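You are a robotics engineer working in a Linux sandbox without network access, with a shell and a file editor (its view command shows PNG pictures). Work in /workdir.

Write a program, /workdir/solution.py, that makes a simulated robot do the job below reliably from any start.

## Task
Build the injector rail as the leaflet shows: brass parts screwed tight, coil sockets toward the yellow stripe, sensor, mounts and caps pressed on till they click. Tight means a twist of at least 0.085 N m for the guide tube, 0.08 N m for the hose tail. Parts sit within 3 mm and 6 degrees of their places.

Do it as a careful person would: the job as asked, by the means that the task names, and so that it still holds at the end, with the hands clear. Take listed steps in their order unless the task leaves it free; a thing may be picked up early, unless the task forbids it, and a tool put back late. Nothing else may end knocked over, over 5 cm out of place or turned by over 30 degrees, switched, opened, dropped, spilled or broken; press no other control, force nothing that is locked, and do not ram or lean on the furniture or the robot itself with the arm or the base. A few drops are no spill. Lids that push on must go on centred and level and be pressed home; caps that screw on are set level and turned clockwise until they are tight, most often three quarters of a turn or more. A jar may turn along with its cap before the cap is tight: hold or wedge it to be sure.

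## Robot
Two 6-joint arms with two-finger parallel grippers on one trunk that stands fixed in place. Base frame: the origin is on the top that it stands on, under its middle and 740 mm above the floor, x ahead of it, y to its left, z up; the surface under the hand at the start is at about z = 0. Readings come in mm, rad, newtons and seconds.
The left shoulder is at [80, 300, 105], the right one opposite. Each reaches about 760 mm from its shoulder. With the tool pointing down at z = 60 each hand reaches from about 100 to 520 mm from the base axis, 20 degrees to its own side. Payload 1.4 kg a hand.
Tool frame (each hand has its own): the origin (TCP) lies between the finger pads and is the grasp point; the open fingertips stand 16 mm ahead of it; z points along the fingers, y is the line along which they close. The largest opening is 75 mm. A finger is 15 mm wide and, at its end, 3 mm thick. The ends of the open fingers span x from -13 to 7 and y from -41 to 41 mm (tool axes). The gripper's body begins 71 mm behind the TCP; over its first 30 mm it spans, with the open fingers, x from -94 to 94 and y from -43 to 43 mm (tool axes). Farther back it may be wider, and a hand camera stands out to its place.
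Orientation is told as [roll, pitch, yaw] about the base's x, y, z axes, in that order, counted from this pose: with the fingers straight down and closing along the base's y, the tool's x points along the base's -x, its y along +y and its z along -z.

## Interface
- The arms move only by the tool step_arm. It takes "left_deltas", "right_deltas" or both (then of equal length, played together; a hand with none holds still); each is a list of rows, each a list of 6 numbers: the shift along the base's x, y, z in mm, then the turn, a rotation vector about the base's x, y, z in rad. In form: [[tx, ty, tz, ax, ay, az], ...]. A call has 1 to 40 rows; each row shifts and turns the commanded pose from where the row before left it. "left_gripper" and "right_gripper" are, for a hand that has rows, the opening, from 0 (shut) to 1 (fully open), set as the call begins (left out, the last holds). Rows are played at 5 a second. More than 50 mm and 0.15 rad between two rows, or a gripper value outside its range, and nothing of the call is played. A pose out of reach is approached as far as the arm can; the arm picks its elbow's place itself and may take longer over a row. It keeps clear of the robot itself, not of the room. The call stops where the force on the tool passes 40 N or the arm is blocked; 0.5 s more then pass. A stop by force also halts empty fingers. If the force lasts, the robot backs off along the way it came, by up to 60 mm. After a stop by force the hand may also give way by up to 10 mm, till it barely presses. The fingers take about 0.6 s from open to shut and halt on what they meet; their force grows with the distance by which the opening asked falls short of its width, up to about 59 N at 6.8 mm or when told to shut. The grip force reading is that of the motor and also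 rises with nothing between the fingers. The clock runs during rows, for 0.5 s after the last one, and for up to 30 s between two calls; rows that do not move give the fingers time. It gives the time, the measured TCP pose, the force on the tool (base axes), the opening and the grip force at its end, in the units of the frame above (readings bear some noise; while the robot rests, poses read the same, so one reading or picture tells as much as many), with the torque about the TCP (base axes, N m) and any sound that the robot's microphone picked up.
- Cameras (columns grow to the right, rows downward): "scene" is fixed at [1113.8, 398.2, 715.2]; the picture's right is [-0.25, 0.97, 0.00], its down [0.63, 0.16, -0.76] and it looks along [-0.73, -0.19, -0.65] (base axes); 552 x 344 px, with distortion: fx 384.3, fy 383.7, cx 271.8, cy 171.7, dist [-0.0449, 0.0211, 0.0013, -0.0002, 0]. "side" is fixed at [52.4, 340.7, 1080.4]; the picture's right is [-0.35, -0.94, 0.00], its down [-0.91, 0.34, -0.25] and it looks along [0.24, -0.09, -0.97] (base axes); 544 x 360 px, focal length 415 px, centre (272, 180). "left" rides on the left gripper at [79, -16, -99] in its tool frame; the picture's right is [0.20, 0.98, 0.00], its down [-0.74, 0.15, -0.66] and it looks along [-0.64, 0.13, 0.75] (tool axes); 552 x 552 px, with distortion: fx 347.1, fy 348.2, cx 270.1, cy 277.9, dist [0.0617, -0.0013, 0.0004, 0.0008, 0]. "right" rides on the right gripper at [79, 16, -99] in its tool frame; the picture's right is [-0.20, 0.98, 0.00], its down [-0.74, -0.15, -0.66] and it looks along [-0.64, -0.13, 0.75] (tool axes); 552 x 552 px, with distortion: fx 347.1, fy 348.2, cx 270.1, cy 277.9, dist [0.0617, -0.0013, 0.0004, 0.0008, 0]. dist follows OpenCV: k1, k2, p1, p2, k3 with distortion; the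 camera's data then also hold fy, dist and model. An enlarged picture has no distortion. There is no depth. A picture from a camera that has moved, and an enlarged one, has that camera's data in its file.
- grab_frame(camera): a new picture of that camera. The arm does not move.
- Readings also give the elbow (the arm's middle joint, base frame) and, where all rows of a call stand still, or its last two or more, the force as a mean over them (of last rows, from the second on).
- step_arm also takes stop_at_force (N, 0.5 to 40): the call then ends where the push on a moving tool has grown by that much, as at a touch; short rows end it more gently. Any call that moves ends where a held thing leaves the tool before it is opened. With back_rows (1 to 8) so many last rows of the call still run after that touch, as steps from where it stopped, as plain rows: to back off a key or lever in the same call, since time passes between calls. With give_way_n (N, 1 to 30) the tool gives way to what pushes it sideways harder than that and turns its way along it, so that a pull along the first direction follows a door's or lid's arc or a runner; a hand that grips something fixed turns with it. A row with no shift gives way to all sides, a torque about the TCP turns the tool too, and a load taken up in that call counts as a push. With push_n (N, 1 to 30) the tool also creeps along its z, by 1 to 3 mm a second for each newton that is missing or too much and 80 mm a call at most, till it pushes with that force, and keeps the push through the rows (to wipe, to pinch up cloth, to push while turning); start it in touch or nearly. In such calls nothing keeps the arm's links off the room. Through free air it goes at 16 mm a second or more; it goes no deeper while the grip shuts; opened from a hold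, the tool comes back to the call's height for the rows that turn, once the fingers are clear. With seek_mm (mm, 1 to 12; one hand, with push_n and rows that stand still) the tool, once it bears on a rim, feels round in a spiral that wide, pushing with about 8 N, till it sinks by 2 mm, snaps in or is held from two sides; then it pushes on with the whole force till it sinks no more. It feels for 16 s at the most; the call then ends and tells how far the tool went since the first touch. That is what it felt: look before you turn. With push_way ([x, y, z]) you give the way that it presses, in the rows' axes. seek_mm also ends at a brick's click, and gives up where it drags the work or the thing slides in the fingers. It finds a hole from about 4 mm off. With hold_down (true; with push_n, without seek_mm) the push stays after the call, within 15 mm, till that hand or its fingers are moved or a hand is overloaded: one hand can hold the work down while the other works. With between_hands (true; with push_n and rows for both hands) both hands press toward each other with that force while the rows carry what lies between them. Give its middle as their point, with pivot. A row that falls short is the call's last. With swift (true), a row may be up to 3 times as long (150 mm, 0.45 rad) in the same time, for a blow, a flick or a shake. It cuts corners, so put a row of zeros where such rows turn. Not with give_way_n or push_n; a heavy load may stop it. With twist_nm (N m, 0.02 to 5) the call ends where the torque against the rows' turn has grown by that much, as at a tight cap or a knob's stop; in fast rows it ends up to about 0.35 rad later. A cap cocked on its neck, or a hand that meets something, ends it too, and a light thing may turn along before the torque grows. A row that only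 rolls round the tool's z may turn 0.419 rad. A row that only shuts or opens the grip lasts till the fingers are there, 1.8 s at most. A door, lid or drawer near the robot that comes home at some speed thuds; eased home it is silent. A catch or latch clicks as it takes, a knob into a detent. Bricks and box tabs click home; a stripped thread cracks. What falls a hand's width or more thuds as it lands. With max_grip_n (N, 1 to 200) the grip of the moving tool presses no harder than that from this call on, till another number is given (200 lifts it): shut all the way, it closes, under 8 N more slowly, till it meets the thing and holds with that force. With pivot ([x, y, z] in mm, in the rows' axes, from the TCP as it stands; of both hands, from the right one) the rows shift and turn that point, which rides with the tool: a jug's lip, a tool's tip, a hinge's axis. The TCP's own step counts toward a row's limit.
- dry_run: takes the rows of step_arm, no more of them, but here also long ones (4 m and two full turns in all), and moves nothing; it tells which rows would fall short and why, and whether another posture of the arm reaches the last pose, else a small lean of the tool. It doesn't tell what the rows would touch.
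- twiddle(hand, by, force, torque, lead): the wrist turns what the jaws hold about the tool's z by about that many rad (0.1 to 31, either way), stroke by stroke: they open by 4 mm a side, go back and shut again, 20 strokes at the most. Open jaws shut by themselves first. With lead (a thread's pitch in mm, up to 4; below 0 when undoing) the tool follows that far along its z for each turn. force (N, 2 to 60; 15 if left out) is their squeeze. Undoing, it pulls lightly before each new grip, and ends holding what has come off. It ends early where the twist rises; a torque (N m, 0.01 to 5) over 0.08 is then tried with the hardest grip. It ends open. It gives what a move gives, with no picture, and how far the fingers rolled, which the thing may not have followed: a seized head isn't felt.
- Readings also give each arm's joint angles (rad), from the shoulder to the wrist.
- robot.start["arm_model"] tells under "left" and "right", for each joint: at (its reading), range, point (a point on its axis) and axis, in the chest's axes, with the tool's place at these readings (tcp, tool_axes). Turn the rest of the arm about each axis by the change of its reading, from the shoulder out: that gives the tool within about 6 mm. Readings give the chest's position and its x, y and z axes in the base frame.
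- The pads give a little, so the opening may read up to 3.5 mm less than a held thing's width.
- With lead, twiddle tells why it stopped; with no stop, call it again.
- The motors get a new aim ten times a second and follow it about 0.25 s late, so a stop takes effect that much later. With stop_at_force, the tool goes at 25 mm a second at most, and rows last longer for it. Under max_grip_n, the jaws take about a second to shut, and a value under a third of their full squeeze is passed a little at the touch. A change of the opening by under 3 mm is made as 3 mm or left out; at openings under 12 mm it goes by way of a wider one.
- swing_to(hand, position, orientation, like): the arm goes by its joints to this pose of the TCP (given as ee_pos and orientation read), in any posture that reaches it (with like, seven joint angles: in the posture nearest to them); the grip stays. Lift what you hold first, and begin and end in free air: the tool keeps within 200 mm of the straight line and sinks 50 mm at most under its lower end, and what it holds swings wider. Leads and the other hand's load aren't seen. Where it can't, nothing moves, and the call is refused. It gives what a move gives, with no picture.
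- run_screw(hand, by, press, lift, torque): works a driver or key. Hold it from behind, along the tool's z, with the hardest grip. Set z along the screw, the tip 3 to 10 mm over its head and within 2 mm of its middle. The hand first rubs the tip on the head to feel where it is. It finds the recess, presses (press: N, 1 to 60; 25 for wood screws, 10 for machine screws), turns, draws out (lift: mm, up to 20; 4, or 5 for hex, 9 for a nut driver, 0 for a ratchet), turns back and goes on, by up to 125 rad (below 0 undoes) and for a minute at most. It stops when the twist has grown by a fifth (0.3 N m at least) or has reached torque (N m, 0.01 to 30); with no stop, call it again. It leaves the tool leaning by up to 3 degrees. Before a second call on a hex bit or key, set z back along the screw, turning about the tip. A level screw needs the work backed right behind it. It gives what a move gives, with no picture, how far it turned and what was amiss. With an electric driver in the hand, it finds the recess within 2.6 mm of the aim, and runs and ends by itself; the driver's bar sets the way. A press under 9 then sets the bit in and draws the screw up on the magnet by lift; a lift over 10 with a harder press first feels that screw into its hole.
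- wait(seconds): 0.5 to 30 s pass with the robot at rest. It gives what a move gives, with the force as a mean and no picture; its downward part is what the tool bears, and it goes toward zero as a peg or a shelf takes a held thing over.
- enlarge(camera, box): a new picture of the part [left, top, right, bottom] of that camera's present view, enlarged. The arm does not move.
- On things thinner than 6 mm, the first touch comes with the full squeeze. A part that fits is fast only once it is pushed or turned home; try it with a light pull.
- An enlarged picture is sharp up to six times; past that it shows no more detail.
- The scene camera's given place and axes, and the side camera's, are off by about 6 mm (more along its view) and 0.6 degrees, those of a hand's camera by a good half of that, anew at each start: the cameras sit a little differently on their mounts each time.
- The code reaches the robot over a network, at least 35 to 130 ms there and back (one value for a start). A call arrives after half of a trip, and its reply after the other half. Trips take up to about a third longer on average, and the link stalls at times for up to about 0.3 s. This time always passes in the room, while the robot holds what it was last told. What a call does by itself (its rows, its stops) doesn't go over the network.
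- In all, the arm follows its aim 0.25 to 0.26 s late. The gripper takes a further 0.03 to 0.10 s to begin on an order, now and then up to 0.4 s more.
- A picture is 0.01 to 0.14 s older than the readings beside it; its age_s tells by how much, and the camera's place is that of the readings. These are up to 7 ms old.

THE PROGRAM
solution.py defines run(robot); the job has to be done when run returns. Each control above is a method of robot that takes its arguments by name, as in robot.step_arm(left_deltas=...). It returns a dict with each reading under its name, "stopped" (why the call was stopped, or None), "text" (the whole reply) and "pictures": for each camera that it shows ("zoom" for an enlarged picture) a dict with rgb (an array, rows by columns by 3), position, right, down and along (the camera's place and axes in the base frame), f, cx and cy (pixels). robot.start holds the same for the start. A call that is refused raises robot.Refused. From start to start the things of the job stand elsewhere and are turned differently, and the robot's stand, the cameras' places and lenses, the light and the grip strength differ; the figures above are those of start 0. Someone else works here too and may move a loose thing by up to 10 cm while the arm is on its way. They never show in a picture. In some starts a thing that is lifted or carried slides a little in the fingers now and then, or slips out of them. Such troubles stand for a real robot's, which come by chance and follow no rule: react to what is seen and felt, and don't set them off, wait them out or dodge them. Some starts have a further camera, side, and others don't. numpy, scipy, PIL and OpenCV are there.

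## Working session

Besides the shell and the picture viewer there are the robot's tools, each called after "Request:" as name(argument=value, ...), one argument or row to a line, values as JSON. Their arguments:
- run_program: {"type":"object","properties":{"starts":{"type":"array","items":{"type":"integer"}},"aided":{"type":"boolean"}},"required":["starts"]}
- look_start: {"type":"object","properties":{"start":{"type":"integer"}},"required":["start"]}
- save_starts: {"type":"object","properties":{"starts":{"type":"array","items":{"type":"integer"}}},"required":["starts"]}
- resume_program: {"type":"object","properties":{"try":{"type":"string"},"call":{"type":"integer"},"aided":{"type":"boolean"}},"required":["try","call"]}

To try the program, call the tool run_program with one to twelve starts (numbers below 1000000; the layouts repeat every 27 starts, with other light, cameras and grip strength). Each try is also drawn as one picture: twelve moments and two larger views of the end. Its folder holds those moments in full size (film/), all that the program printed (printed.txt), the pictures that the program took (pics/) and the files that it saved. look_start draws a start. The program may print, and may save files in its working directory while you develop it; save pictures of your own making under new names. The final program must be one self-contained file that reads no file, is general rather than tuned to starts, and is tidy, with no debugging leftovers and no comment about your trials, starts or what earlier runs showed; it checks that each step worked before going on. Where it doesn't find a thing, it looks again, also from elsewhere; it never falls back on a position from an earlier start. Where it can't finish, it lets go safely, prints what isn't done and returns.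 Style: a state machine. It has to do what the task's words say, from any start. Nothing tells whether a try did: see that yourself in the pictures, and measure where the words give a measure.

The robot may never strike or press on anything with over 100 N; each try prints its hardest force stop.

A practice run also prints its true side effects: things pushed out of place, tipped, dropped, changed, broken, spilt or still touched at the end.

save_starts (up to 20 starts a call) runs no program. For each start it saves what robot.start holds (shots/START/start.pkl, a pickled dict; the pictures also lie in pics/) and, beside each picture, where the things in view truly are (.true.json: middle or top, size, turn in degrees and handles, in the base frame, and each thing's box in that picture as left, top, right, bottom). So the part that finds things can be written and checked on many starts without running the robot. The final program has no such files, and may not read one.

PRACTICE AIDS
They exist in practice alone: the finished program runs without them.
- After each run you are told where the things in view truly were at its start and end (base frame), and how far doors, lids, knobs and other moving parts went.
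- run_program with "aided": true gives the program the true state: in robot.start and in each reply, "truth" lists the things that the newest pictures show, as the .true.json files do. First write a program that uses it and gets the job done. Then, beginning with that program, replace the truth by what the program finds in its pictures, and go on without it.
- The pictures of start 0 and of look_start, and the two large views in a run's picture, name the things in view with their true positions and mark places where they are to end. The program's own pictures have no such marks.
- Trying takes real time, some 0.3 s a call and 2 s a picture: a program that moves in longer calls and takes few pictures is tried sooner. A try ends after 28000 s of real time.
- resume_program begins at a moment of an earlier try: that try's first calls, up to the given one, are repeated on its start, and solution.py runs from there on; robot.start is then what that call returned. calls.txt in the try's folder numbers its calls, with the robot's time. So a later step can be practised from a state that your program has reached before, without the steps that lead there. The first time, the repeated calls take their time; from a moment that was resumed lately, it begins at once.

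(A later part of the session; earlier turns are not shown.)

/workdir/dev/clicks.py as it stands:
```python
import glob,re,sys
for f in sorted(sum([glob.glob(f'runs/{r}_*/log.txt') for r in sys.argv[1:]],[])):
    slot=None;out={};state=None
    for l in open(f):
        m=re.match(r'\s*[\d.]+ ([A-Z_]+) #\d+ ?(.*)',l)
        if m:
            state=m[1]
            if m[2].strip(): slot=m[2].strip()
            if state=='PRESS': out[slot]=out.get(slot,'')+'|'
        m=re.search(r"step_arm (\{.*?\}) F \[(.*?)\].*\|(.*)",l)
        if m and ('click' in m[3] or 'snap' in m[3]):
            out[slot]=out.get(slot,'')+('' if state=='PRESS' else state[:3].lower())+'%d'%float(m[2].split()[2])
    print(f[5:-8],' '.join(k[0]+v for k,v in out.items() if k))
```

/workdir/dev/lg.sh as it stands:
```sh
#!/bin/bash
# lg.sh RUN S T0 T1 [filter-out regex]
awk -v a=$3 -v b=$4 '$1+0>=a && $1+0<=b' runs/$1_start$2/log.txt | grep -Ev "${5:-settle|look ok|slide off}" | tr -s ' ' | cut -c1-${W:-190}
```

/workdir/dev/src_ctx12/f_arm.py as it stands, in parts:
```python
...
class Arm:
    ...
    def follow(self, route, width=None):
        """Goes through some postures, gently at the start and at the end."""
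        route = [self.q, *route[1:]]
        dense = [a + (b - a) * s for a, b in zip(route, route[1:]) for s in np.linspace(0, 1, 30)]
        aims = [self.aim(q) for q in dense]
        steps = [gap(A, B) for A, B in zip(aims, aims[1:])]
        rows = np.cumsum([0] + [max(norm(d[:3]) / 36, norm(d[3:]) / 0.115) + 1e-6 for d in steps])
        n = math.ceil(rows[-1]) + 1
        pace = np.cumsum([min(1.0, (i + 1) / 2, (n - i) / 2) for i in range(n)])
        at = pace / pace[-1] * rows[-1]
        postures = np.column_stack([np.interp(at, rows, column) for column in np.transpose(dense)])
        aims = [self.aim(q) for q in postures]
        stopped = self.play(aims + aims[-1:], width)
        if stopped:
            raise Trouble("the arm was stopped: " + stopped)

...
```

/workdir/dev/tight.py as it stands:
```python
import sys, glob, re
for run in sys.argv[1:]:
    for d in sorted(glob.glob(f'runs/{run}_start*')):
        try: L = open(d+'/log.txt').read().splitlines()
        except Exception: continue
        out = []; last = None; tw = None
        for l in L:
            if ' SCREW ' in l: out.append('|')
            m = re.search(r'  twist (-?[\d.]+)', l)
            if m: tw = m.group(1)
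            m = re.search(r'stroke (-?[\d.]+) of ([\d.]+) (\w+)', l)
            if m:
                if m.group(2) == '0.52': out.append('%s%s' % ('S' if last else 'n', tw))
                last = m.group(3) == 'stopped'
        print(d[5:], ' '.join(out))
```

Request:
run_program(
  starts=[120,121,122,123,124,125,126,127,128,129,130,131],
)

```text
start 120: the program ran to its end; ended at 1757 s after 1036 calls; force stops 0; side effects: none; picture: runs/039_start120/film.png
truly, at the start (base frame, mm): plunger middle [419.0, 107.0, 13.0], turned 45.0 degrees; injector coil middle [355.0, 704.0, 14.0], turned -8.0 degrees; plunger middle [198.0, 22.0, 13.0], turned 96.0 degrees; injector coil middle [493.0, 470.0, 14.0], turned 130.0 degrees; plunger middle [237.0, 114.0, 13.0], turned -67.0 degrees; injector coil middle [451.0, 367.0, 14.0], turned 169.0 degrees; plunger middle [499.0, 248.0, 13.0], turned 48.0 degrees; injector coil middle [258.0, 704.0, 14.0], turned -32.0 degrees; guide tube middle [485.0, 738.0, 10.0], turned -163.0 degrees; coil cap middle [354.0, 104.0, 8.0], turned -101.0 degrees; guide tube middle [265.0, 388.0, 10.0], turned -111.0 degrees; coil cap middle [216.0, 257.0, 8.0], turned -38.0 degrees; guide tube middle [222.0, 336.0, 10.0], turned 12.0 degrees; coil cap middle [454.0, 256.0, 8.0], turned 57.0 degrees; guide tube middle [506.0, 633.0, 10.0], turned -66.0 degrees; coil cap middle [361.0, -32.0, 8.0], turned 18.0 degrees
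truly, at the end (base frame, mm): injector coil middle [342.0, 398.0, 64.0], turned -91.0 degrees; injector coil middle [341.0, 355.0, 64.0], turned -92.0 degrees; injector coil middle [341.0, 313.0, 64.0], turned -91.0 degrees; injector coil middle [343.0, 440.0, 64.0], turned -91.0 degrees; guide tube middle [349.0, 439.0, 62.0], turned 149.0 degrees; coil cap middle [348.0, 397.0, 86.0], turned -80.0 degrees; coil cap middle [348.0, 355.0, 86.0], turned -40.0 degrees; guide tube middle [348.0, 355.0, 62.0], turned 130.0 degrees; coil cap middle [347.0, 313.0, 86.0], turned -14.0 degrees; guide tube middle [348.0, 397.0, 62.0], turned 119.0 degrees; coil cap middle [349.0, 439.0, 86.0], turned 111.0 degrees; hose tail middle [350.0, 480.0, 58.0], turned -99.0 degrees; temperature sensor middle [346.0, 272.0, 59.0], turned -121.0 degrees; rubber mount middle [306.0, 273.0, 39.0], turned -137.0 degrees; rubber mount middle [310.0, 481.0, 39.0], turned 104.0 degrees; brass thumb nut middle [276.0, -311.0, 78.0], turned -91.0 degrees
t 1757 #################### effort 270 cpu 108

start 121: the program ran to its end; ended at 1827 s after 1118 calls; force stops 0; side effects: none; picture: runs/039_start121/film.png
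truly, at the start (base frame, mm): plunger middle [418.0, 449.0, 13.0], turned -104.0 degrees; injector coil middle [277.0, 640.0, 14.0], turned 170.0 degrees; plunger middle [251.0, 347.0, 13.0], turned -55.0 degrees; injector coil middle [480.0, 572.0, 14.0], turned -140.0 degrees; plunger middle [406.0, 239.0, 13.0], turned 109.0 degrees; injector coil middle [113.0, 508.0, 14.0], turned -99.0 degrees; plunger middle [418.0, 348.0, 13.0], turned -16.0 degrees; injector coil middle [529.0, 489.0, 14.0], turned -53.0 degrees; guide tube middle [126.0, 587.0, 10.0], turned 114.0 degrees; coil cap middle [453.0, 471.0, 8.0], turned 104.0 degrees; guide tube middle [571.0, 800.0, 10.0], turned 32.0 degrees; coil cap middle [202.0, 56.0, 8.0], turned 41.0 degrees; guide tube middle [394.0, 704.0, 10.0], turned -119.0 degrees; coil cap middle [542.0, 431.0, 8.0], turned 77.0 degrees; guide tube middle [221.0, 724.0, 10.0], turned 163.0 degrees; coil cap middle [469.0, 126.0, 8.0], turned -180.0 degrees
truly, at the end (base frame, mm): plunger middle [348.0, 366.0, 51.0], turned -160.0 degrees; injector coil middle [337.0, 450.0, 64.0], turned -86.0 degrees; injector coil middle [342.0, 366.0, 64.0], turned -85.0 degrees; injector coil middle [335.0, 492.0, 64.0], turned -87.0 degrees; injector coil middle [340.0, 408.0, 64.0], turned -87.0 degrees; guide tube middle [345.0, 408.0, 62.0], turned -77.0 degrees; coil cap middle [348.0, 366.0, 86.0], turned 1.0 degrees; guide tube middle [341.0, 492.0, 62.0], turned -37.0 degrees; coil cap middle [341.0, 492.0, 86.0], turned 159.0 degrees; guide tube middle [348.0, 366.0, 62.0], turned -138.0 degrees; coil cap middle [346.0, 408.0, 86.0], turned -162.0 degrees; guide tube middle [343.0, 450.0, 62.0], turned 103.0 degrees;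 coil cap middle [343.0, 450.0, 86.0], turned -17.0 degrees; hose tail middle [338.0, 533.0, 58.0], turned -117.0 degrees; temperature sensor middle [350.0, 326.0, 59.0], turned -127.0 degrees; rubber mount middle [310.0, 323.0, 39.0], turned 102.0 degrees
t 1826 #################### effort 274 cpu 118

start 122: the program ran to its end; ended at 1746 s after 1054 calls; force stops 0; side effects: none; picture: runs/039_start122/film.png
truly, at the start (base frame, mm): plunger middle [488.0, 69.0, 13.0], turned 120.0 degrees; injector coil middle [167.0, 358.0, 14.0], turned -150.0 degrees; plunger middle [417.0, 9.0, 13.0], turned -115.0 degrees; injector coil middle [504.0, 552.0, 14.0], turned 123.0 degrees; plunger middle [329.0, 127.0, 13.0], turned -104.0 degrees; injector coil middle [408.0, 392.0, 14.0], turned -21.0 degrees; plunger middle [214.0, 237.0, 13.0], turned -72.0 degrees; injector coil middle [423.0, 483.0, 14.0], turned 121.0 degrees; guide tube middle [144.0, 434.0, 10.0], turned -116.0 degrees; coil cap middle [186.0, 130.0, 8.0], turned 179.0 degrees; guide tube middle [313.0, 581.0, 10.0], turned -152.0 degrees; coil cap middle [141.0, 59.0, 8.0], turned -21.0 degrees; guide tube middle [432.0, 248.0, 10.0], turned 7.0 degrees; coil cap middle [296.0, -108.0, 8.0], turned -91.0 degrees; guide tube middle [482.0, 687.0, 10.0], turned -59.0 degrees; coil cap middle [373.0, -71.0, 8.0], turned -129.0 degrees
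truly, at the end (base frame, mm): plunger middle [328.0, 341.0, 51.0], turned -83.0 degrees; injector coil middle [324.0, 383.0, 64.0], turned -93.0 degrees; plunger middle [331.0, 383.0, 51.0], turned 59.0 degrees; injector coil middle [317.0, 257.0, 64.0], turned -94.0 degrees; plunger middle [325.0, 299.0, 51.0], turned -98.0 degrees; injector coil middle [322.0, 341.0, 64.0], turned -94.0 degrees; plunger middle [322.0, 257.0, 51.0], turned -79.0 degrees; injector coil middle [319.0, 299.0, 64.0], turned -94.0 degrees; guide tube middle [325.0, 298.0, 62.0], turned 106.0 degrees; coil cap middle [322.0, 257.0, 86.0], turned 179.0 degrees; guide tube middle [328.0, 340.0, 62.0], turned 106.0 degrees; coil cap middle [325.0, 298.0, 86.0], turned 89.0 degrees; guide tube middle [322.0, 257.0, 62.0], turned 117.0 degrees; coil cap middle [331.0, 382.0, 86.0], turned -110.0 degrees; guide tube middle [331.0, 382.0, 62.0], turned 96.0 degrees; coil cap middle [328.0, 340.0, 86.0], turned 41.0 degrees
t 1746 #################### effort 269 cpu 113

start 123: the program ran to its end; ended at 1726 s after 1110 calls; force stops 0; side effects: none; picture: runs/039_start123/film.png
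truly, at the start (base frame, mm): plunger middle [476.0, 73.0, 13.0], turned -132.0 degrees; injector coil middle [312.0, 631.0, 14.0], turned 167.0 degrees; plunger middle [454.0, 261.0, 13.0], turned 5.0 degrees; injector coil middle [276.0, 520.0, 14.0], turned -142.0 degrees; plunger middle [206.0, 88.0, 13.0], turned 90.0 degrees; injector coil middle [465.0, 511.0, 14.0], turned -51.0 degrees; plunger middle [469.0, 291.0, 13.0], turned 22.0 degrees; injector coil middle [469.0, 383.0, 14.0], turned 35.0 degrees; guide tube middle [104.0, 493.0, 10.0], turned 74.0 degrees; coil cap middle [239.0, 391.0, 8.0], turned 117.0 degrees; guide tube middle [436.0, 588.0, 10.0], turned 33.0 degrees; coil cap middle [501.0, 172.0, 8.0], turned 93.0 degrees; guide tube middle [211.0, 680.0, 10.0], turned -75.0 degrees; coil cap middle [222.0, -73.0, 8.0], turned 176.0 degrees; guide tube middle [211.0, 506.0, 10.0], turned 107.0 degrees; coil cap middle [372.0, 36.0, 8.0], turned -117.0 degrees
truly, at the end (base frame, mm): injector coil middle [360.0, 405.0, 64.0], turned -90.0 degrees; injector coil middle [360.0, 320.0, 64.0], turned -91.0 degrees; injector coil middle [360.0, 362.0, 64.0], turned -91.0 degrees; injector coil middle [359.0, 278.0, 64.0], turned -91.0 degrees; guide tube middle [365.0, 320.0, 62.0], turned 110.0 degrees; coil cap middle [365.0, 320.0, 86.0], turned 118.0 degrees; guide tube middle [365.0, 278.0, 62.0], turned -171.0 degrees; coil cap middle [365.0, 278.0, 86.0], turned -3.0 degrees; guide tube middle [366.0, 362.0, 62.0], turned 175.0 degrees; coil cap middle [366.0, 404.0, 86.0], turned 179.0 degrees; guide tube middle [366.0, 404.0, 62.0], turned 99.0 degrees; coil cap middle [366.0, 362.0, 86.0], turned -139.0 degrees; hose tail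 middle [367.0, 445.0, 58.0], turned 151.0 degrees; temperature sensor middle [364.0, 237.0, 59.0], turned -98.0 degrees; rubber mount middle [327.0, 446.0, 39.0], turned 104.0 degrees; rubber mount middle [324.0, 238.0, 39.0], turned 113.0 degrees
t 1726 #################### effort 281 cpu 112

start 124: the program ran to its end; ended at 1750 s after 1116 calls; force stops 0; side effects: none; picture: runs/039_start124/film.png
truly, at the start (base frame, mm): plunger middle [505.0, 8.0, 13.0], turned 29.0 degrees; injector coil middle [396.0, 580.0, 14.0], turned 106.0 degrees; plunger middle [458.0, 107.0, 13.0], turned -15.0 degrees; injector coil middle [186.0, 410.0, 14.0], turned 116.0 degrees; plunger middle [525.0, 128.0, 13.0], turned 18.0 degrees; injector coil middle [516.0, 259.0, 14.0], turned 8.0 degrees; plunger middle [431.0, 175.0, 13.0], turned 56.0 degrees; injector coil middle [247.0, 470.0, 14.0], turned 32.0 degrees; guide tube middle [405.0, 526.0, 10.0], turned -160.0 degrees; coil cap middle [243.0, 286.0, 8.0], turned -4.0 degrees; guide tube middle [628.0, 569.0, 10.0], turned 36.0 degrees; coil cap middle [205.0, 180.0, 8.0], turned 6.0 degrees; guide tube middle [175.0, 253.0, 10.0], turned 124.0 degrees; coil cap middle [250.0, 93.0, 8.0], turned 140.0 degrees; guide tube middle [267.0, 557.0, 10.0], turned -125.0 degrees; coil cap middle [391.0, -38.0, 8.0], turned -94.0 degrees
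truly, at the end (base frame, mm): plunger middle [343.0, 312.0, 51.0], turned 31.0 degrees; injector coil middle [340.0, 270.0, 64.0], turned -86.0 degrees; injector coil middle [347.0, 186.0, 64.0], turned -86.0 degrees; plunger middle [345.0, 271.0, 51.0], turned 4.0 degrees; injector coil middle [336.0, 312.0, 64.0], turned -85.0 degrees; plunger middle [352.0, 186.0, 51.0], turned -8.0 degrees; injector coil middle [343.0, 228.0, 64.0], turned -86.0 degrees; guide tube middle [349.0, 229.0, 62.0], turned 95.0 degrees; coil cap middle [352.0, 187.0, 86.0], turned -83.0 degrees; guide tube middle [342.0, 312.0, 62.0], turned -176.0 degrees; coil cap middle [349.0, 229.0, 86.0], turned -3.0 degrees; guide tube middle [352.0, 187.0, 62.0], turned 105.0 degrees; coil cap middle [346.0, 270.0, 86.0], turned 131.0 degrees; guide tube middle [346.0, 270.0, 62.0], turned 79.0 degrees; coil cap middle [342.0, 312.0, 86.0], turned -154.0 degrees; hose tail middle [339.0, 353.0, 58.0], turned 117.0 degrees
t 1749 #################### effort 273 cpu 114

start 125: the program ran to its end; ended at 2095 s after 1246 calls; force stops 0; side effects: none; picture: runs/039_start125/film.png
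truly, at the start (base frame, mm): plunger middle [469.0, -1.0, 13.0], turned 143.0 degrees; injector coil middle [441.0, 332.0, 14.0], turned 109.0 degrees; plunger middle [380.0, -131.0, 13.0], turned -32.0 degrees; injector coil middle [402.0, 137.0, 14.0], turned 60.0 degrees; plunger middle [162.0, 85.0, 13.0], turned -97.0 degrees; injector coil middle [289.0, 535.0, 14.0], turned -84.0 degrees; plunger middle [131.0, -100.0, 13.0], turned 151.0 degrees; injector coil middle [161.0, 365.0, 14.0], turned 136.0 degrees; guide tube middle [378.0, 269.0, 10.0], turned 125.0 degrees; coil cap middle [171.0, -254.0, 8.0], turned 114.0 degrees; guide tube middle [191.0, 205.0, 10.0], turned -136.0 degrees; coil cap middle [264.0, -249.0, 8.0], turned -126.0 degrees; guide tube middle [447.0, 455.0, 10.0], turned 118.0 degrees; coil cap middle [425.0, -179.0, 8.0], turned -85.0 degrees; guide tube middle [366.0, 403.0, 10.0], turned -5.0 degrees; coil cap middle [68.0, -139.0, 8.0], turned -112.0 degrees
truly, at the end (base frame, mm): plunger middle [276.0, 128.0, 51.0], turned 142.0 degrees; injector coil middle [271.0, 127.0, 64.0], turned -92.0 degrees; plunger middle [277.0, 212.0, 51.0], turned 22.0 degrees; injector coil middle [270.0, 85.0, 64.0], turned -92.0 degrees; plunger middle [276.0, 85.0, 51.0], turned -141.0 degrees; injector coil middle [271.0, 170.0, 64.0], turned -91.0 degrees; plunger middle [277.0, 170.0, 51.0], turned 96.0 degrees; injector coil middle [271.0, 212.0, 64.0], turned -92.0 degrees; guide tube middle [276.0, 127.0, 62.0], turned 80.0 degrees; coil cap middle [277.0, 211.0, 86.0], turned 1.0 degrees; guide tube middle [276.0, 85.0, 62.0], turned -180.0 degrees; coil cap middle [277.0, 169.0, 86.0], turned 13.0 degrees; guide tube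 middle [277.0, 211.0, 62.0], turned 99.0 degrees; coil cap middle [276.0, 127.0, 86.0], turned -16.0 degrees; guide tube middle [277.0, 169.0, 62.0], turned 30.0 degrees; coil cap middle [276.0, 85.0, 86.0], turned -49.0 degrees
t 2095 #################### effort 287 cpu 179

start 126: the program ran to its end; ended at 1738 s after 1069 calls; force stops 0; side effects: none; picture: runs/039_start126/film.png
truly, at the start (base frame, mm): plunger middle [501.0, 288.0, 13.0], turned 162.0 degrees; injector coil middle [208.0, 466.0, 14.0], turned -174.0 degrees; plunger middle [204.0, 339.0, 13.0], turned 57.0 degrees; injector coil middle [478.0, 438.0, 14.0], turned -27.0 degrees; plunger middle [265.0, 42.0, 13.0], turned -133.0 degrees; injector coil middle [430.0, 240.0, 14.0], turned -93.0 degrees; plunger middle [177.0, 5.0, 13.0], turned -79.0 degrees; injector coil middle [497.0, 577.0, 14.0], turned -20.0 degrees; guide tube middle [328.0, 554.0, 10.0], turned -117.0 degrees; coil cap middle [539.0, 22.0, 8.0], turned -164.0 degrees; guide tube middle [314.0, 674.0, 10.0], turned -47.0 degrees; coil cap middle [424.0, -40.0, 8.0], turned 29.0 degrees; guide tube middle [422.0, 629.0, 10.0], turned 171.0 degrees; coil cap middle [368.0, 69.0, 8.0], turned 159.0 degrees; guide tube middle [393.0, 391.0, 10.0], turned -34.0 degrees; coil cap middle [207.0, 296.0, 8.0], turned -120.0 degrees
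truly, at the end (base frame, mm): injector coil middle [332.0, 241.0, 64.0], turned -82.0 degrees; plunger middle [339.0, 242.0, 51.0], turned 8.0 degrees; injector coil middle [318.0, 367.0, 64.0], turned -83.0 degrees; plunger middle [329.0, 326.0, 51.0], turned -137.0 degrees; injector coil middle [323.0, 325.0, 64.0], turned -83.0 degrees; plunger middle [324.0, 368.0, 51.0], turned -67.0 degrees; injector coil middle [328.0, 284.0, 64.0], turned -84.0 degrees; guide tube middle [334.0, 284.0, 62.0], turned 89.0 degrees; coil cap middle [329.0, 326.0, 86.0], turned -111.0 degrees; guide tube middle [324.0, 368.0, 62.0], turned 86.0 degrees; coil cap middle [324.0, 368.0, 86.0], turned 126.0 degrees; guide tube middle [329.0, 326.0, 62.0], turned 46.0 degrees; coil cap middle [334.0, 284.0, 86.0], turned 148.0 degrees; guide tube middle [338.0, 242.0, 62.0], turned 117.0 degrees; coil cap middle [338.0, 242.0, 86.0], turned 177.0 degrees; hose tail middle [319.0, 408.0, 58.0], turned 127.0 degrees
t 1737 #################### effort 271 cpu 113

start 127: the program ran to its end; ended at 1754 s after 1128 calls; force stops 0; side effects: none; picture: runs/039_start127/film.png
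truly, at the start (base frame, mm): plunger middle [551.0, -35.0, 13.0], turned -9.0 degrees; injector coil middle [506.0, 405.0, 14.0], turned -151.0 degrees; plunger middle [501.0, 335.0, 13.0], turned 82.0 degrees; injector coil middle [544.0, 301.0, 14.0], turned -15.0 degrees; plunger middle [181.0, 43.0, 13.0], turned -169.0 degrees; injector coil middle [240.0, 383.0, 14.0], turned -116.0 degrees; plunger middle [378.0, 164.0, 13.0], turned -175.0 degrees; injector coil middle [403.0, 673.0, 14.0], turned 51.0 degrees; guide tube middle [536.0, 727.0, 10.0], turned -146.0 degrees; coil cap middle [503.0, 64.0, 8.0], turned 161.0 degrees; guide tube middle [440.0, 558.0, 10.0], turned 156.0 degrees; coil cap middle [482.0, 123.0, 8.0], turned 14.0 degrees; guide tube middle [517.0, 560.0, 10.0], turned -22.0 degrees; coil cap middle [604.0, 27.0, 8.0], turned -125.0 degrees; guide tube middle [128.0, 644.0, 10.0], turned 5.0 degrees; coil cap middle [211.0, 240.0, 8.0], turned 21.0 degrees
truly, at the end (base frame, mm): injector coil middle [372.0, 337.0, 64.0], turned -91.0 degrees; injector coil middle [372.0, 378.0, 64.0], turned -90.0 degrees; injector coil middle [371.0, 295.0, 64.0], turned -91.0 degrees; injector coil middle [373.0, 421.0, 64.0], turned -92.0 degrees; guide tube middle [379.0, 421.0, 62.0], turned -173.0 degrees; coil cap middle [378.0, 379.0, 86.0], turned 174.0 degrees; guide tube middle [377.0, 295.0, 62.0], turned 119.0 degrees; coil cap middle [378.0, 337.0, 86.0], turned -68.0 degrees; guide tube middle [378.0, 337.0, 62.0], turned -170.0 degrees; coil cap middle [379.0, 421.0, 86.0], turned -35.0 degrees; guide tube middle [378.0, 379.0, 62.0], turned 100.0 degrees; coil cap middle [377.0, 295.0, 86.0], turned 20.0 degrees; hose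 tail middle [380.0, 462.0, 58.0], turned -117.0 degrees; temperature sensor middle [377.0, 254.0, 59.0], turned -136.0 degrees; rubber mount middle [340.0, 462.0, 39.0], turned 100.0 degrees; rubber mount middle [337.0, 254.0, 39.0], turned 161.0 degrees
t 1753 #################### effort 271 cpu 110

start 128: the program ran to its end; ended at 1811 s after 1065 calls; force stops 0; side effects: none; picture: runs/039_start128/film.png
truly, at the start (base frame, mm): plunger middle [441.0, 437.0, 13.0], turned -67.0 degrees; injector coil middle [420.0, 356.0, 14.0], turned -95.0 degrees; injector coil middle [432.0, 525.0, 14.0], turned 119.0 degrees; plunger middle [204.0, 338.0, 13.0], turned 85.0 degrees; injector coil middle [268.0, 820.0, 14.0], turned 142.0 degrees; plunger middle [495.0, 92.0, 13.0], turned 44.0 degrees; injector coil middle [425.0, 681.0, 14.0], turned -153.0 degrees; guide tube middle [355.0, 552.0, 10.0], turned -170.0 degrees; coil cap middle [476.0, 383.0, 8.0], turned 167.0 degrees; guide tube middle [287.0, 619.0, 10.0], turned 53.0 degrees; coil cap middle [504.0, 39.0, 8.0], turned 171.0 degrees; guide tube middle [258.0, 427.0, 10.0], turned 80.0 degrees; coil cap middle [442.0, 249.0, 8.0], turned -128.0 degrees; guide tube middle [213.0, 674.0, 10.0], turned -99.0 degrees; coil cap middle [129.0, 154.0, 8.0], turned 155.0 degrees; hose tail middle [409.0, 90.0, 10.0], turned 94.0 degrees
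truly, at the end (base frame, mm): plunger middle [338.0, 323.0, 51.0], turned -179.0 degrees; injector coil middle [329.0, 449.0, 64.0], turned -88.0 degrees; injector coil middle [332.0, 323.0, 64.0], turned -88.0 degrees; injector coil middle [330.0, 407.0, 64.0], turned -89.0 degrees; plunger middle [336.0, 407.0, 51.0], turned -25.0 degrees; injector coil middle [331.0, 365.0, 64.0], turned -87.0 degrees; guide tube middle [335.0, 449.0, 62.0], turned 141.0 degrees; coil cap middle [338.0, 323.0, 86.0], turned 65.0 degrees; guide tube middle [337.0, 365.0, 62.0], turned 141.0 degrees; coil cap middle [335.0, 449.0, 86.0], turned -129.0 degrees; guide tube middle [338.0, 323.0, 62.0], turned -139.0 degrees; coil cap middle [337.0, 365.0, 86.0], turned -145.0 degrees; guide tube middle [336.0, 407.0, 62.0], turned 142.0 degrees; coil cap middle [336.0, 407.0, 86.0], turned 176.0 degrees; hose tail middle [333.0, 490.0, 58.0], turned 155.0 degrees; temperature sensor middle [339.0, 282.0, 59.0], turned -118.0 degrees
t 1810 #################### effort 272 cpu 118

start 129: the program ran to its end; ended at 2015 s after 1254 calls; force stops 0; side effects: none; picture: runs/039_start129/film.png
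truly, at the start (base frame, mm): plunger middle [432.0, 105.0, 13.0], turned 142.0 degrees; injector coil middle [429.0, 377.0, 14.0], turned -16.0 degrees; plunger middle [262.0, -101.0, 13.0], turned 1.0 degrees; injector coil middle [449.0, 293.0, 14.0], turned 137.0 degrees; plunger middle [477.0, 146.0, 13.0], turned 51.0 degrees; injector coil middle [149.0, 281.0, 14.0], turned 48.0 degrees; plunger middle [445.0, 165.0, 13.0], turned 11.0 degrees; injector coil middle [516.0, 495.0, 14.0], turned -45.0 degrees; guide tube middle [190.0, 219.0, 10.0], turned -10.0 degrees; coil cap middle [184.0, 105.0, 8.0], turned 34.0 degrees; guide tube middle [376.0, 643.0, 10.0], turned -131.0 degrees; coil cap middle [382.0, 20.0, 8.0], turned 74.0 degrees; guide tube middle [185.0, 444.0, 10.0], turned 169.0 degrees; coil cap middle [135.0, 104.0, 8.0], turned -4.0 degrees; guide tube middle [386.0, 477.0, 10.0], turned -98.0 degrees; coil cap middle [260.0, -137.0, 8.0], turned 7.0 degrees
truly, at the end (base frame, mm): injector coil middle [342.0, 214.0, 64.0], turned -85.0 degrees; injector coil middle [345.0, 173.0, 64.0], turned -85.0 degrees; injector coil middle [149.0, 281.0, 14.0], turned 48.0 degrees; injector coil middle [339.0, 256.0, 64.0], turned -84.0 degrees; guide tube middle [351.0, 173.0, 62.0], turned 75.0 degrees; coil cap middle [351.0, 173.0, 86.0], turned 4.0 degrees; guide tube middle [341.0, 299.0, 62.0], turned 105.0 degrees; coil cap middle [348.0, 215.0, 86.0], turned 22.0 degrees; guide tube middle [344.0, 257.0, 62.0], turned 95.0 degrees; coil cap middle [344.0, 257.0, 86.0], turned -16.0 degrees; guide tube middle [348.0, 215.0, 62.0], turned 84.0 degrees; coil cap middle [260.0, -137.0, 8.0], turned 7.0 degrees; hose tail middle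 [338.0, 340.0, 58.0], turned 105.0 degrees; temperature sensor middle [355.0, 132.0, 59.0], turned -134.0 degrees; rubber mount middle [298.0, 337.0, 39.0], turned 87.0 degrees; rubber mount middle [315.0, 129.0, 39.0], turned 105.0 degrees
t 2014 ###############.###. effort 313 cpu 139

start 130: the program ran to its end; ended at 1871 s after 1127 calls; force stops 0; side effects: none; picture: runs/039_start130/film.png
truly, at the start (base frame, mm): plunger middle [90.0, -23.0, 6.0], turned -128.0 degrees; injector coil middle [236.0, 208.0, 14.0], turned -177.0 degrees; plunger middle [149.0, 145.0, 13.0], turned 108.0 degrees; injector coil middle [414.0, 92.0, 14.0], turned 125.0 degrees; plunger middle [310.0, -38.0, 13.0], turned -77.0 degrees; injector coil middle [319.0, 440.0, 14.0], turned 83.0 degrees; plunger middle [340.0, -195.0, 13.0], turned -25.0 degrees; injector coil middle [548.0, 317.0, 14.0], turned 103.0 degrees; guide tube middle [354.0, 33.0, 10.0], turned 50.0 degrees; coil cap middle [222.0, -107.0, 8.0], turned -36.0 degrees; guide tube middle [280.0, 357.0, 10.0], turned -88.0 degrees; coil cap middle [338.0, -118.0, 8.0], turned -26.0 degrees; guide tube middle [530.0, 156.0, 10.0], turned -124.0 degrees; coil cap middle [172.0, -97.0, 8.0], turned 15.0 degrees; guide tube middle [467.0, 344.0, 10.0], turned 40.0 degrees; coil cap middle [181.0, 110.0, 8.0], turned 114.0 degrees
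truly, at the end (base frame, mm): plunger middle [400.0, 204.0, 51.0], turned 27.0 degrees; injector coil middle [340.0, 145.0, 64.0], turned -131.0 degrees; injector coil middle [313.0, 114.0, 64.0], turned -131.0 degrees; injector coil middle [396.0, 209.0, 64.0], turned -132.0 degrees; plunger middle [372.0, 173.0, 51.0], turned 5.0 degrees; injector coil middle [368.0, 177.0, 64.0], turned -133.0 degrees; guide tube middle [400.0, 205.0, 62.0], turned 119.0 degrees; coil cap middle [373.0, 173.0, 86.0], turned -76.0 degrees; guide tube middle [345.0, 141.0, 62.0], turned 89.0 degrees; coil cap middle [345.0, 141.0, 86.0], turned 114.0 degrees; guide tube middle [317.0, 110.0, 62.0], turned 29.0 degrees; coil cap middle [400.0, 205.0, 86.0], turned 25.0 degrees; guide tube middle [372.0, 173.0, 62.0], turned 79.0 degrees; coil cap middle [317.0, 110.0, 86.0], turned 103.0 degrees; hose tail middle [427.0, 236.0, 58.0], turned -160.0 degrees; temperature sensor middle [290.0, 79.0, 59.0], turned -142.0 degrees
t 1870 #################### effort 279 cpu 208

start 131: the program ran to its end; ended at 1951 s after 1212 calls; force stops 0; side effects: none; picture: runs/039_start131/film.png
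truly, at the start (base frame, mm): plunger middle [431.0, -130.0, 13.0], turned -32.0 degrees; injector coil middle [280.0, 478.0, 14.0], turned 41.0 degrees; plunger middle [440.0, 132.0, 13.0], turned -166.0 degrees; injector coil middle [594.0, 582.0, 14.0], turned 98.0 degrees; plunger middle [589.0, 39.0, 13.0], turned -22.0 degrees; injector coil middle [297.0, 723.0, 14.0], turned 41.0 degrees; plunger middle [438.0, -11.0, 13.0], turned 86.0 degrees; injector coil middle [525.0, 512.0, 14.0], turned -100.0 degrees; guide tube middle [509.0, 252.0, 10.0], turned -112.0 degrees; coil cap middle [494.0, 67.0, 8.0], turned -106.0 degrees; guide tube middle [405.0, 546.0, 10.0], turned -27.0 degrees; coil cap middle [517.0, 368.0, 8.0], turned -141.0 degrees; guide tube middle [249.0, 294.0, 10.0], turned 107.0 degrees; coil cap middle [517.0, 142.0, 8.0], turned -157.0 degrees; guide tube middle [619.0, 685.0, 10.0], turned 47.0 degrees; coil cap middle [545.0, -23.0, 8.0], turned 143.0 degrees
truly, at the end (base frame, mm): plunger middle [395.0, 377.0, 51.0], turned 25.0 degrees; injector coil middle [382.0, 251.0, 64.0], turned -93.0 degrees; plunger middle [388.0, 251.0, 51.0], turned 114.0 degrees; injector coil middle [387.0, 335.0, 64.0], turned -93.0 degrees; plunger middle [393.0, 335.0, 51.0], turned 13.0 degrees; injector coil middle [389.0, 377.0, 64.0], turned -93.0 degrees; injector coil middle [384.0, 294.0, 64.0], turned -94.0 degrees; guide tube middle [391.0, 293.0, 62.0], turned 77.0 degrees; coil cap middle [393.0, 335.0, 86.0], turned 172.0 degrees; guide tube middle [393.0, 335.0, 62.0], turned 127.0 degrees; coil cap middle [388.0, 251.0, 86.0], turned 90.0 degrees; guide tube middle [388.0, 251.0, 62.0], turned 97.0 degrees; coil cap middle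 [391.0, 293.0, 86.0], turned 111.0 degrees; guide tube middle [395.0, 377.0, 62.0], turned 74.0 degrees; coil cap middle [395.0, 377.0, 86.0], turned -164.0 degrees; hose tail middle [398.0, 418.0, 58.0], turned 177.0 degrees
t 1950 #################### effort 284 cpu 136
```

```bash
cd /workdir; python dev/audit.py 039 2>&1 | cut -c1-400 | tail -16; python dev/clicks.py 039; python dev/tight.py 039; for d in runs/039_start*; do grep PRINT $d/log.txt | sed "s/^/${d##*_start} /" | sed 's/the commanded pose is now the measured one//; s/PRINT Trouble: //; s/the arm was stopped: //' | cut -c1-150; done | uniq -f2 -c
```

```text
039_start120 0
039_start121 666.6:seek/tube 1203.0:PRESS/mount settle 6.2 1603.7:TURN_COIL/coil settle 6.6 3
039_start122 0
039_start123 180.1:seek/plunger 1466.9:LET_GO/coil settle 5.9 2
039_start124 186.3:seek/plunger 1043.2:seek/mount 1179.5:SET_DOWN/sensor settle 6.1 3
039_start125 266.0:LET_GO/tube settle 6.3 1097.1:seek/mount 1383.0:SET_DOWN/tail settle 5.6 1646.6:PICK/coil MEET 1765.7:seek/coil 5
039_start126 459.1:seek/tube 1097.8:SET_DOWN/mount settle 5.7 2
039_start127 108.5:LET_GO/plunger settle 5.6 181.8:LET_GO/plunger settle 5.6 872.8:seek/tube 3
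039_start128 0
039_start129 181.9:SET_DOWN/plunger settle 5.7 199.0:SET_DOWN/plunger settle 7.6 1062.6:seek/mount 1129.7:SET_DOWN/mount settle 5.9 4
039_start130 316.0:SET_DOWN/plunger settle 6.0 1583.2:seek/coil 2
039_start131 1088.2:SET_DOWN/mount settle 5.8 1267.5:seek/sensor 1648.5:seek/coil 1921.3:seek/cap 4
Counter({'snap': 83, 'rail REJ FIND': 9, 'rail REJ CHECK': 6, 'rail REJ ALIGN': 4, 'rail REJ START': 2, 'rail REJ SCREW': 1, 'rail REJ COMB': 1})
held cap 102 [0.47 0.51 0.55 0.9 ]; held coil 103 [0.51 0.53 0.6  0.7 ]; held mount 126 [0.45 0.64 0.74 0.84]; held plunger 114 [0.56 0.62 0.72 0.84]; held sensor 35 [0.4  0.52 0.62 0.73]; held tail 61 [0.44 0.53 0.66 0.82]; held tube 233 [0.64 0.69 0.75 0.9 ]; loose cap 96 [0.6  0.61 0.66 0.9 ]; loose coil 100 [0.56 0.64 0.68 0.76]; loose mount 86 [0.62 0.67 0.73 0.86]; loose plunger 102 [0.52 0.
039_start120 m|13 m|12 s|16 c|13 c|15 c|18 c|17
039_start121 m|15 m|21 s|11 c|12 c|15 c|13 c|22
039_start122 m|11 m|13 s|18 c|22 c|14 c|23 c|13
039_start123 m|21 m|17 s|12 c|16 c|14 c|18 c|21
039_start124 m|18 m|12 s|13 c|16 c|23 c|10 c|16
039_start125 m|20 m|17 s|17 c|13 c|18 c|18 c|23
039_start126 m|13 m|13 s|17 c|16 c|12 c|15 c|17
039_start127 m|19 m|21 s|16 c|13 c|15 c|20 c|11
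039_start128 m|16 m|22 s|17 c|18 c|17 c|17 c|18
039_start129 m|22 m|12 s|16 c|12 c|20 c|18
039_start130 m|15 m|16 s|18 c|12 c|18 c|16 c|21
039_start131 m|13 m|13 s|22 c|9 c|12 c|16 c|17
039_start120 | S0.27 | S0.22 | S0.37 | S0.33 | S0.26
039_start121 | S0.23 | S0.34 | S0.25 | S0.32 | S0.07
039_start122 | S0.34 | S0.36 | S0.15 | S0.22 | S0.17
039_start123 | S0.33 | S0.43 | S0.31 | S0.44 | S0.32
039_start124 | S0.48 | S0.43 | S0.47 | S0.26 | S0.23
039_start125 | S0.33 | S0.44 | S0.41 | S0.28 | S0.30
039_start126 | S0.41 | S0.31 | S0.43 | S0.29 | S0.21
039_start127 | S0.26 | S0.31 | S0.37 | S0.27 | S0.27
039_start128 | S0.40 | S0.35 | S0.22 | S0.24 | S0.18
039_start129 | S0.28 | S0.35 | S0.36 | S0.32 | S0.29
039_start130 | S0.23 | S0.26 | S0.23 | S0.27 | S0.17
039_start131 | S0.35 | S0.33 | S0.29 | S0.34 | S0.15
      1 121  205.8 stopped in row 5 (left hand): the held thing left the tool;  w0.0
      1 123  241.4 stopped in row 1 (left hand): the held thing left the tool;  w0.0
      1 125 1348.6 stopped in row 4 (right hand): the held thing left the tool;  w0.0
      1 125 1646.6 something is in the way under the hand w60.1
      1 128  418.1 stopped in row 4 (left hand): the held thing left the tool;  w0.0
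      1 129 1896.5 too many attempts at the coil w0.0
      1 129 2011.4 PRINT Not done: the coil at +63 mm along the rail w0.0
      1 129 2011.4 PRINT Not done: the cap at +63 mm along the rail w0.0
```

View /workdir/runs/039_start129/film.png

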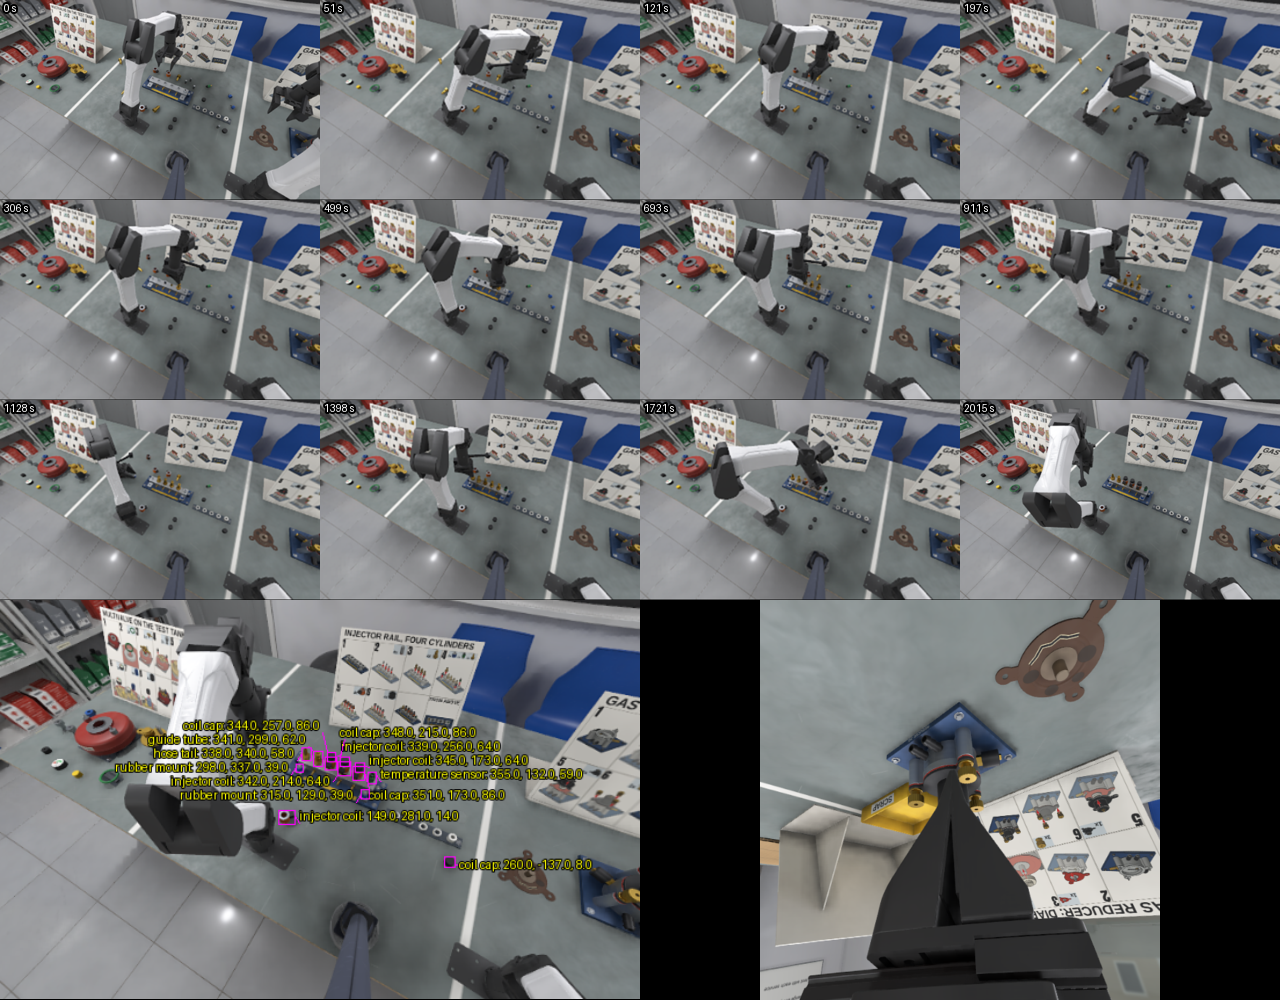

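```bash
cd /workdir; W=230 dev/lg.sh 039 129 1590 1900 "settle|look|slide off" | awk '{k=$2; if (k!=p || k=="parts") print; p=k}' | head -90
```

```text
1641.3 FIND #981 coil 63
1641.3 SEARCH #981 
1661.2 parts cap/u(-212,-114)90 cap/u(-164,-115)83 cap/u(29,-217)88 cap/u(-106,-368)78 coi/u(-187,66)61
1661.2 FIND #997 coil 63
1661.2 SEARCH #997 
1661.2 COMB #997 
1677.5 FIND #1005 coil 63
1677.5 SEARCH #1005 
1695.9 parts cap/u(29,-217)88 cap/u(-106,-368)78 coi/u(-187,66)62 cap/u(-162,-117)79 cap/u(-210,-114)77
1695.9 FIND #1021 coil 63
1695.9 SEARCH #1021 
1695.9 COMB #1021 
1745.2 FIND #1042 coil 63
1745.2 SEARCH #1042 
1761.2 parts cap/u(-104,-364)84 coi/u(-188,65)62 cap/u(27,-216)87 cap/u(-161,-116)79 cap/u(-209,-114)76
1761.2 FIND #1058 coil 63
1761.2 SEARCH #1058 
1761.2 COMB #1058 
1813.5 FIND #1082 coil 63
1816.3 loose coil upright [ -32.5 -521.3 13.5] NOTHING THERE
1816.3 FIND #1085 coil 63
1816.3 SEARCH #1085 
1833.4 parts cap/u(-164,-116)63 cap/u(-105,-366)86 cap/u(31,-219)66 coi/u(-187,64)62 cap/u(-210,-114)76
1833.4 FIND #1101 coil 63
1833.4 SEARCH #1101 
1833.4 COMB #1101 
1848.5 FIND #1109 coil 63
1848.5 SEARCH #1109 
1865.5 parts cap/u(-164,-116)63 cap/u(-105,-366)86 cap/u(31,-219)66 coi/u(-186,65)61 cap/u(-210,-115)76
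1865.5 FIND #1125 coil 63
1865.5 SEARCH #1125 
1865.5 COMB #1125 
1896.5 FIND #1141 coil 63
1896.5 SEARCH #1141 
1896.5 PRINT Trouble: too many attempts at the coil w0.0
1896.5 PUT_BACK #1141 
1896.5 BACK_OFF #1141 
1898.7 FIND #1142 cap -63
```

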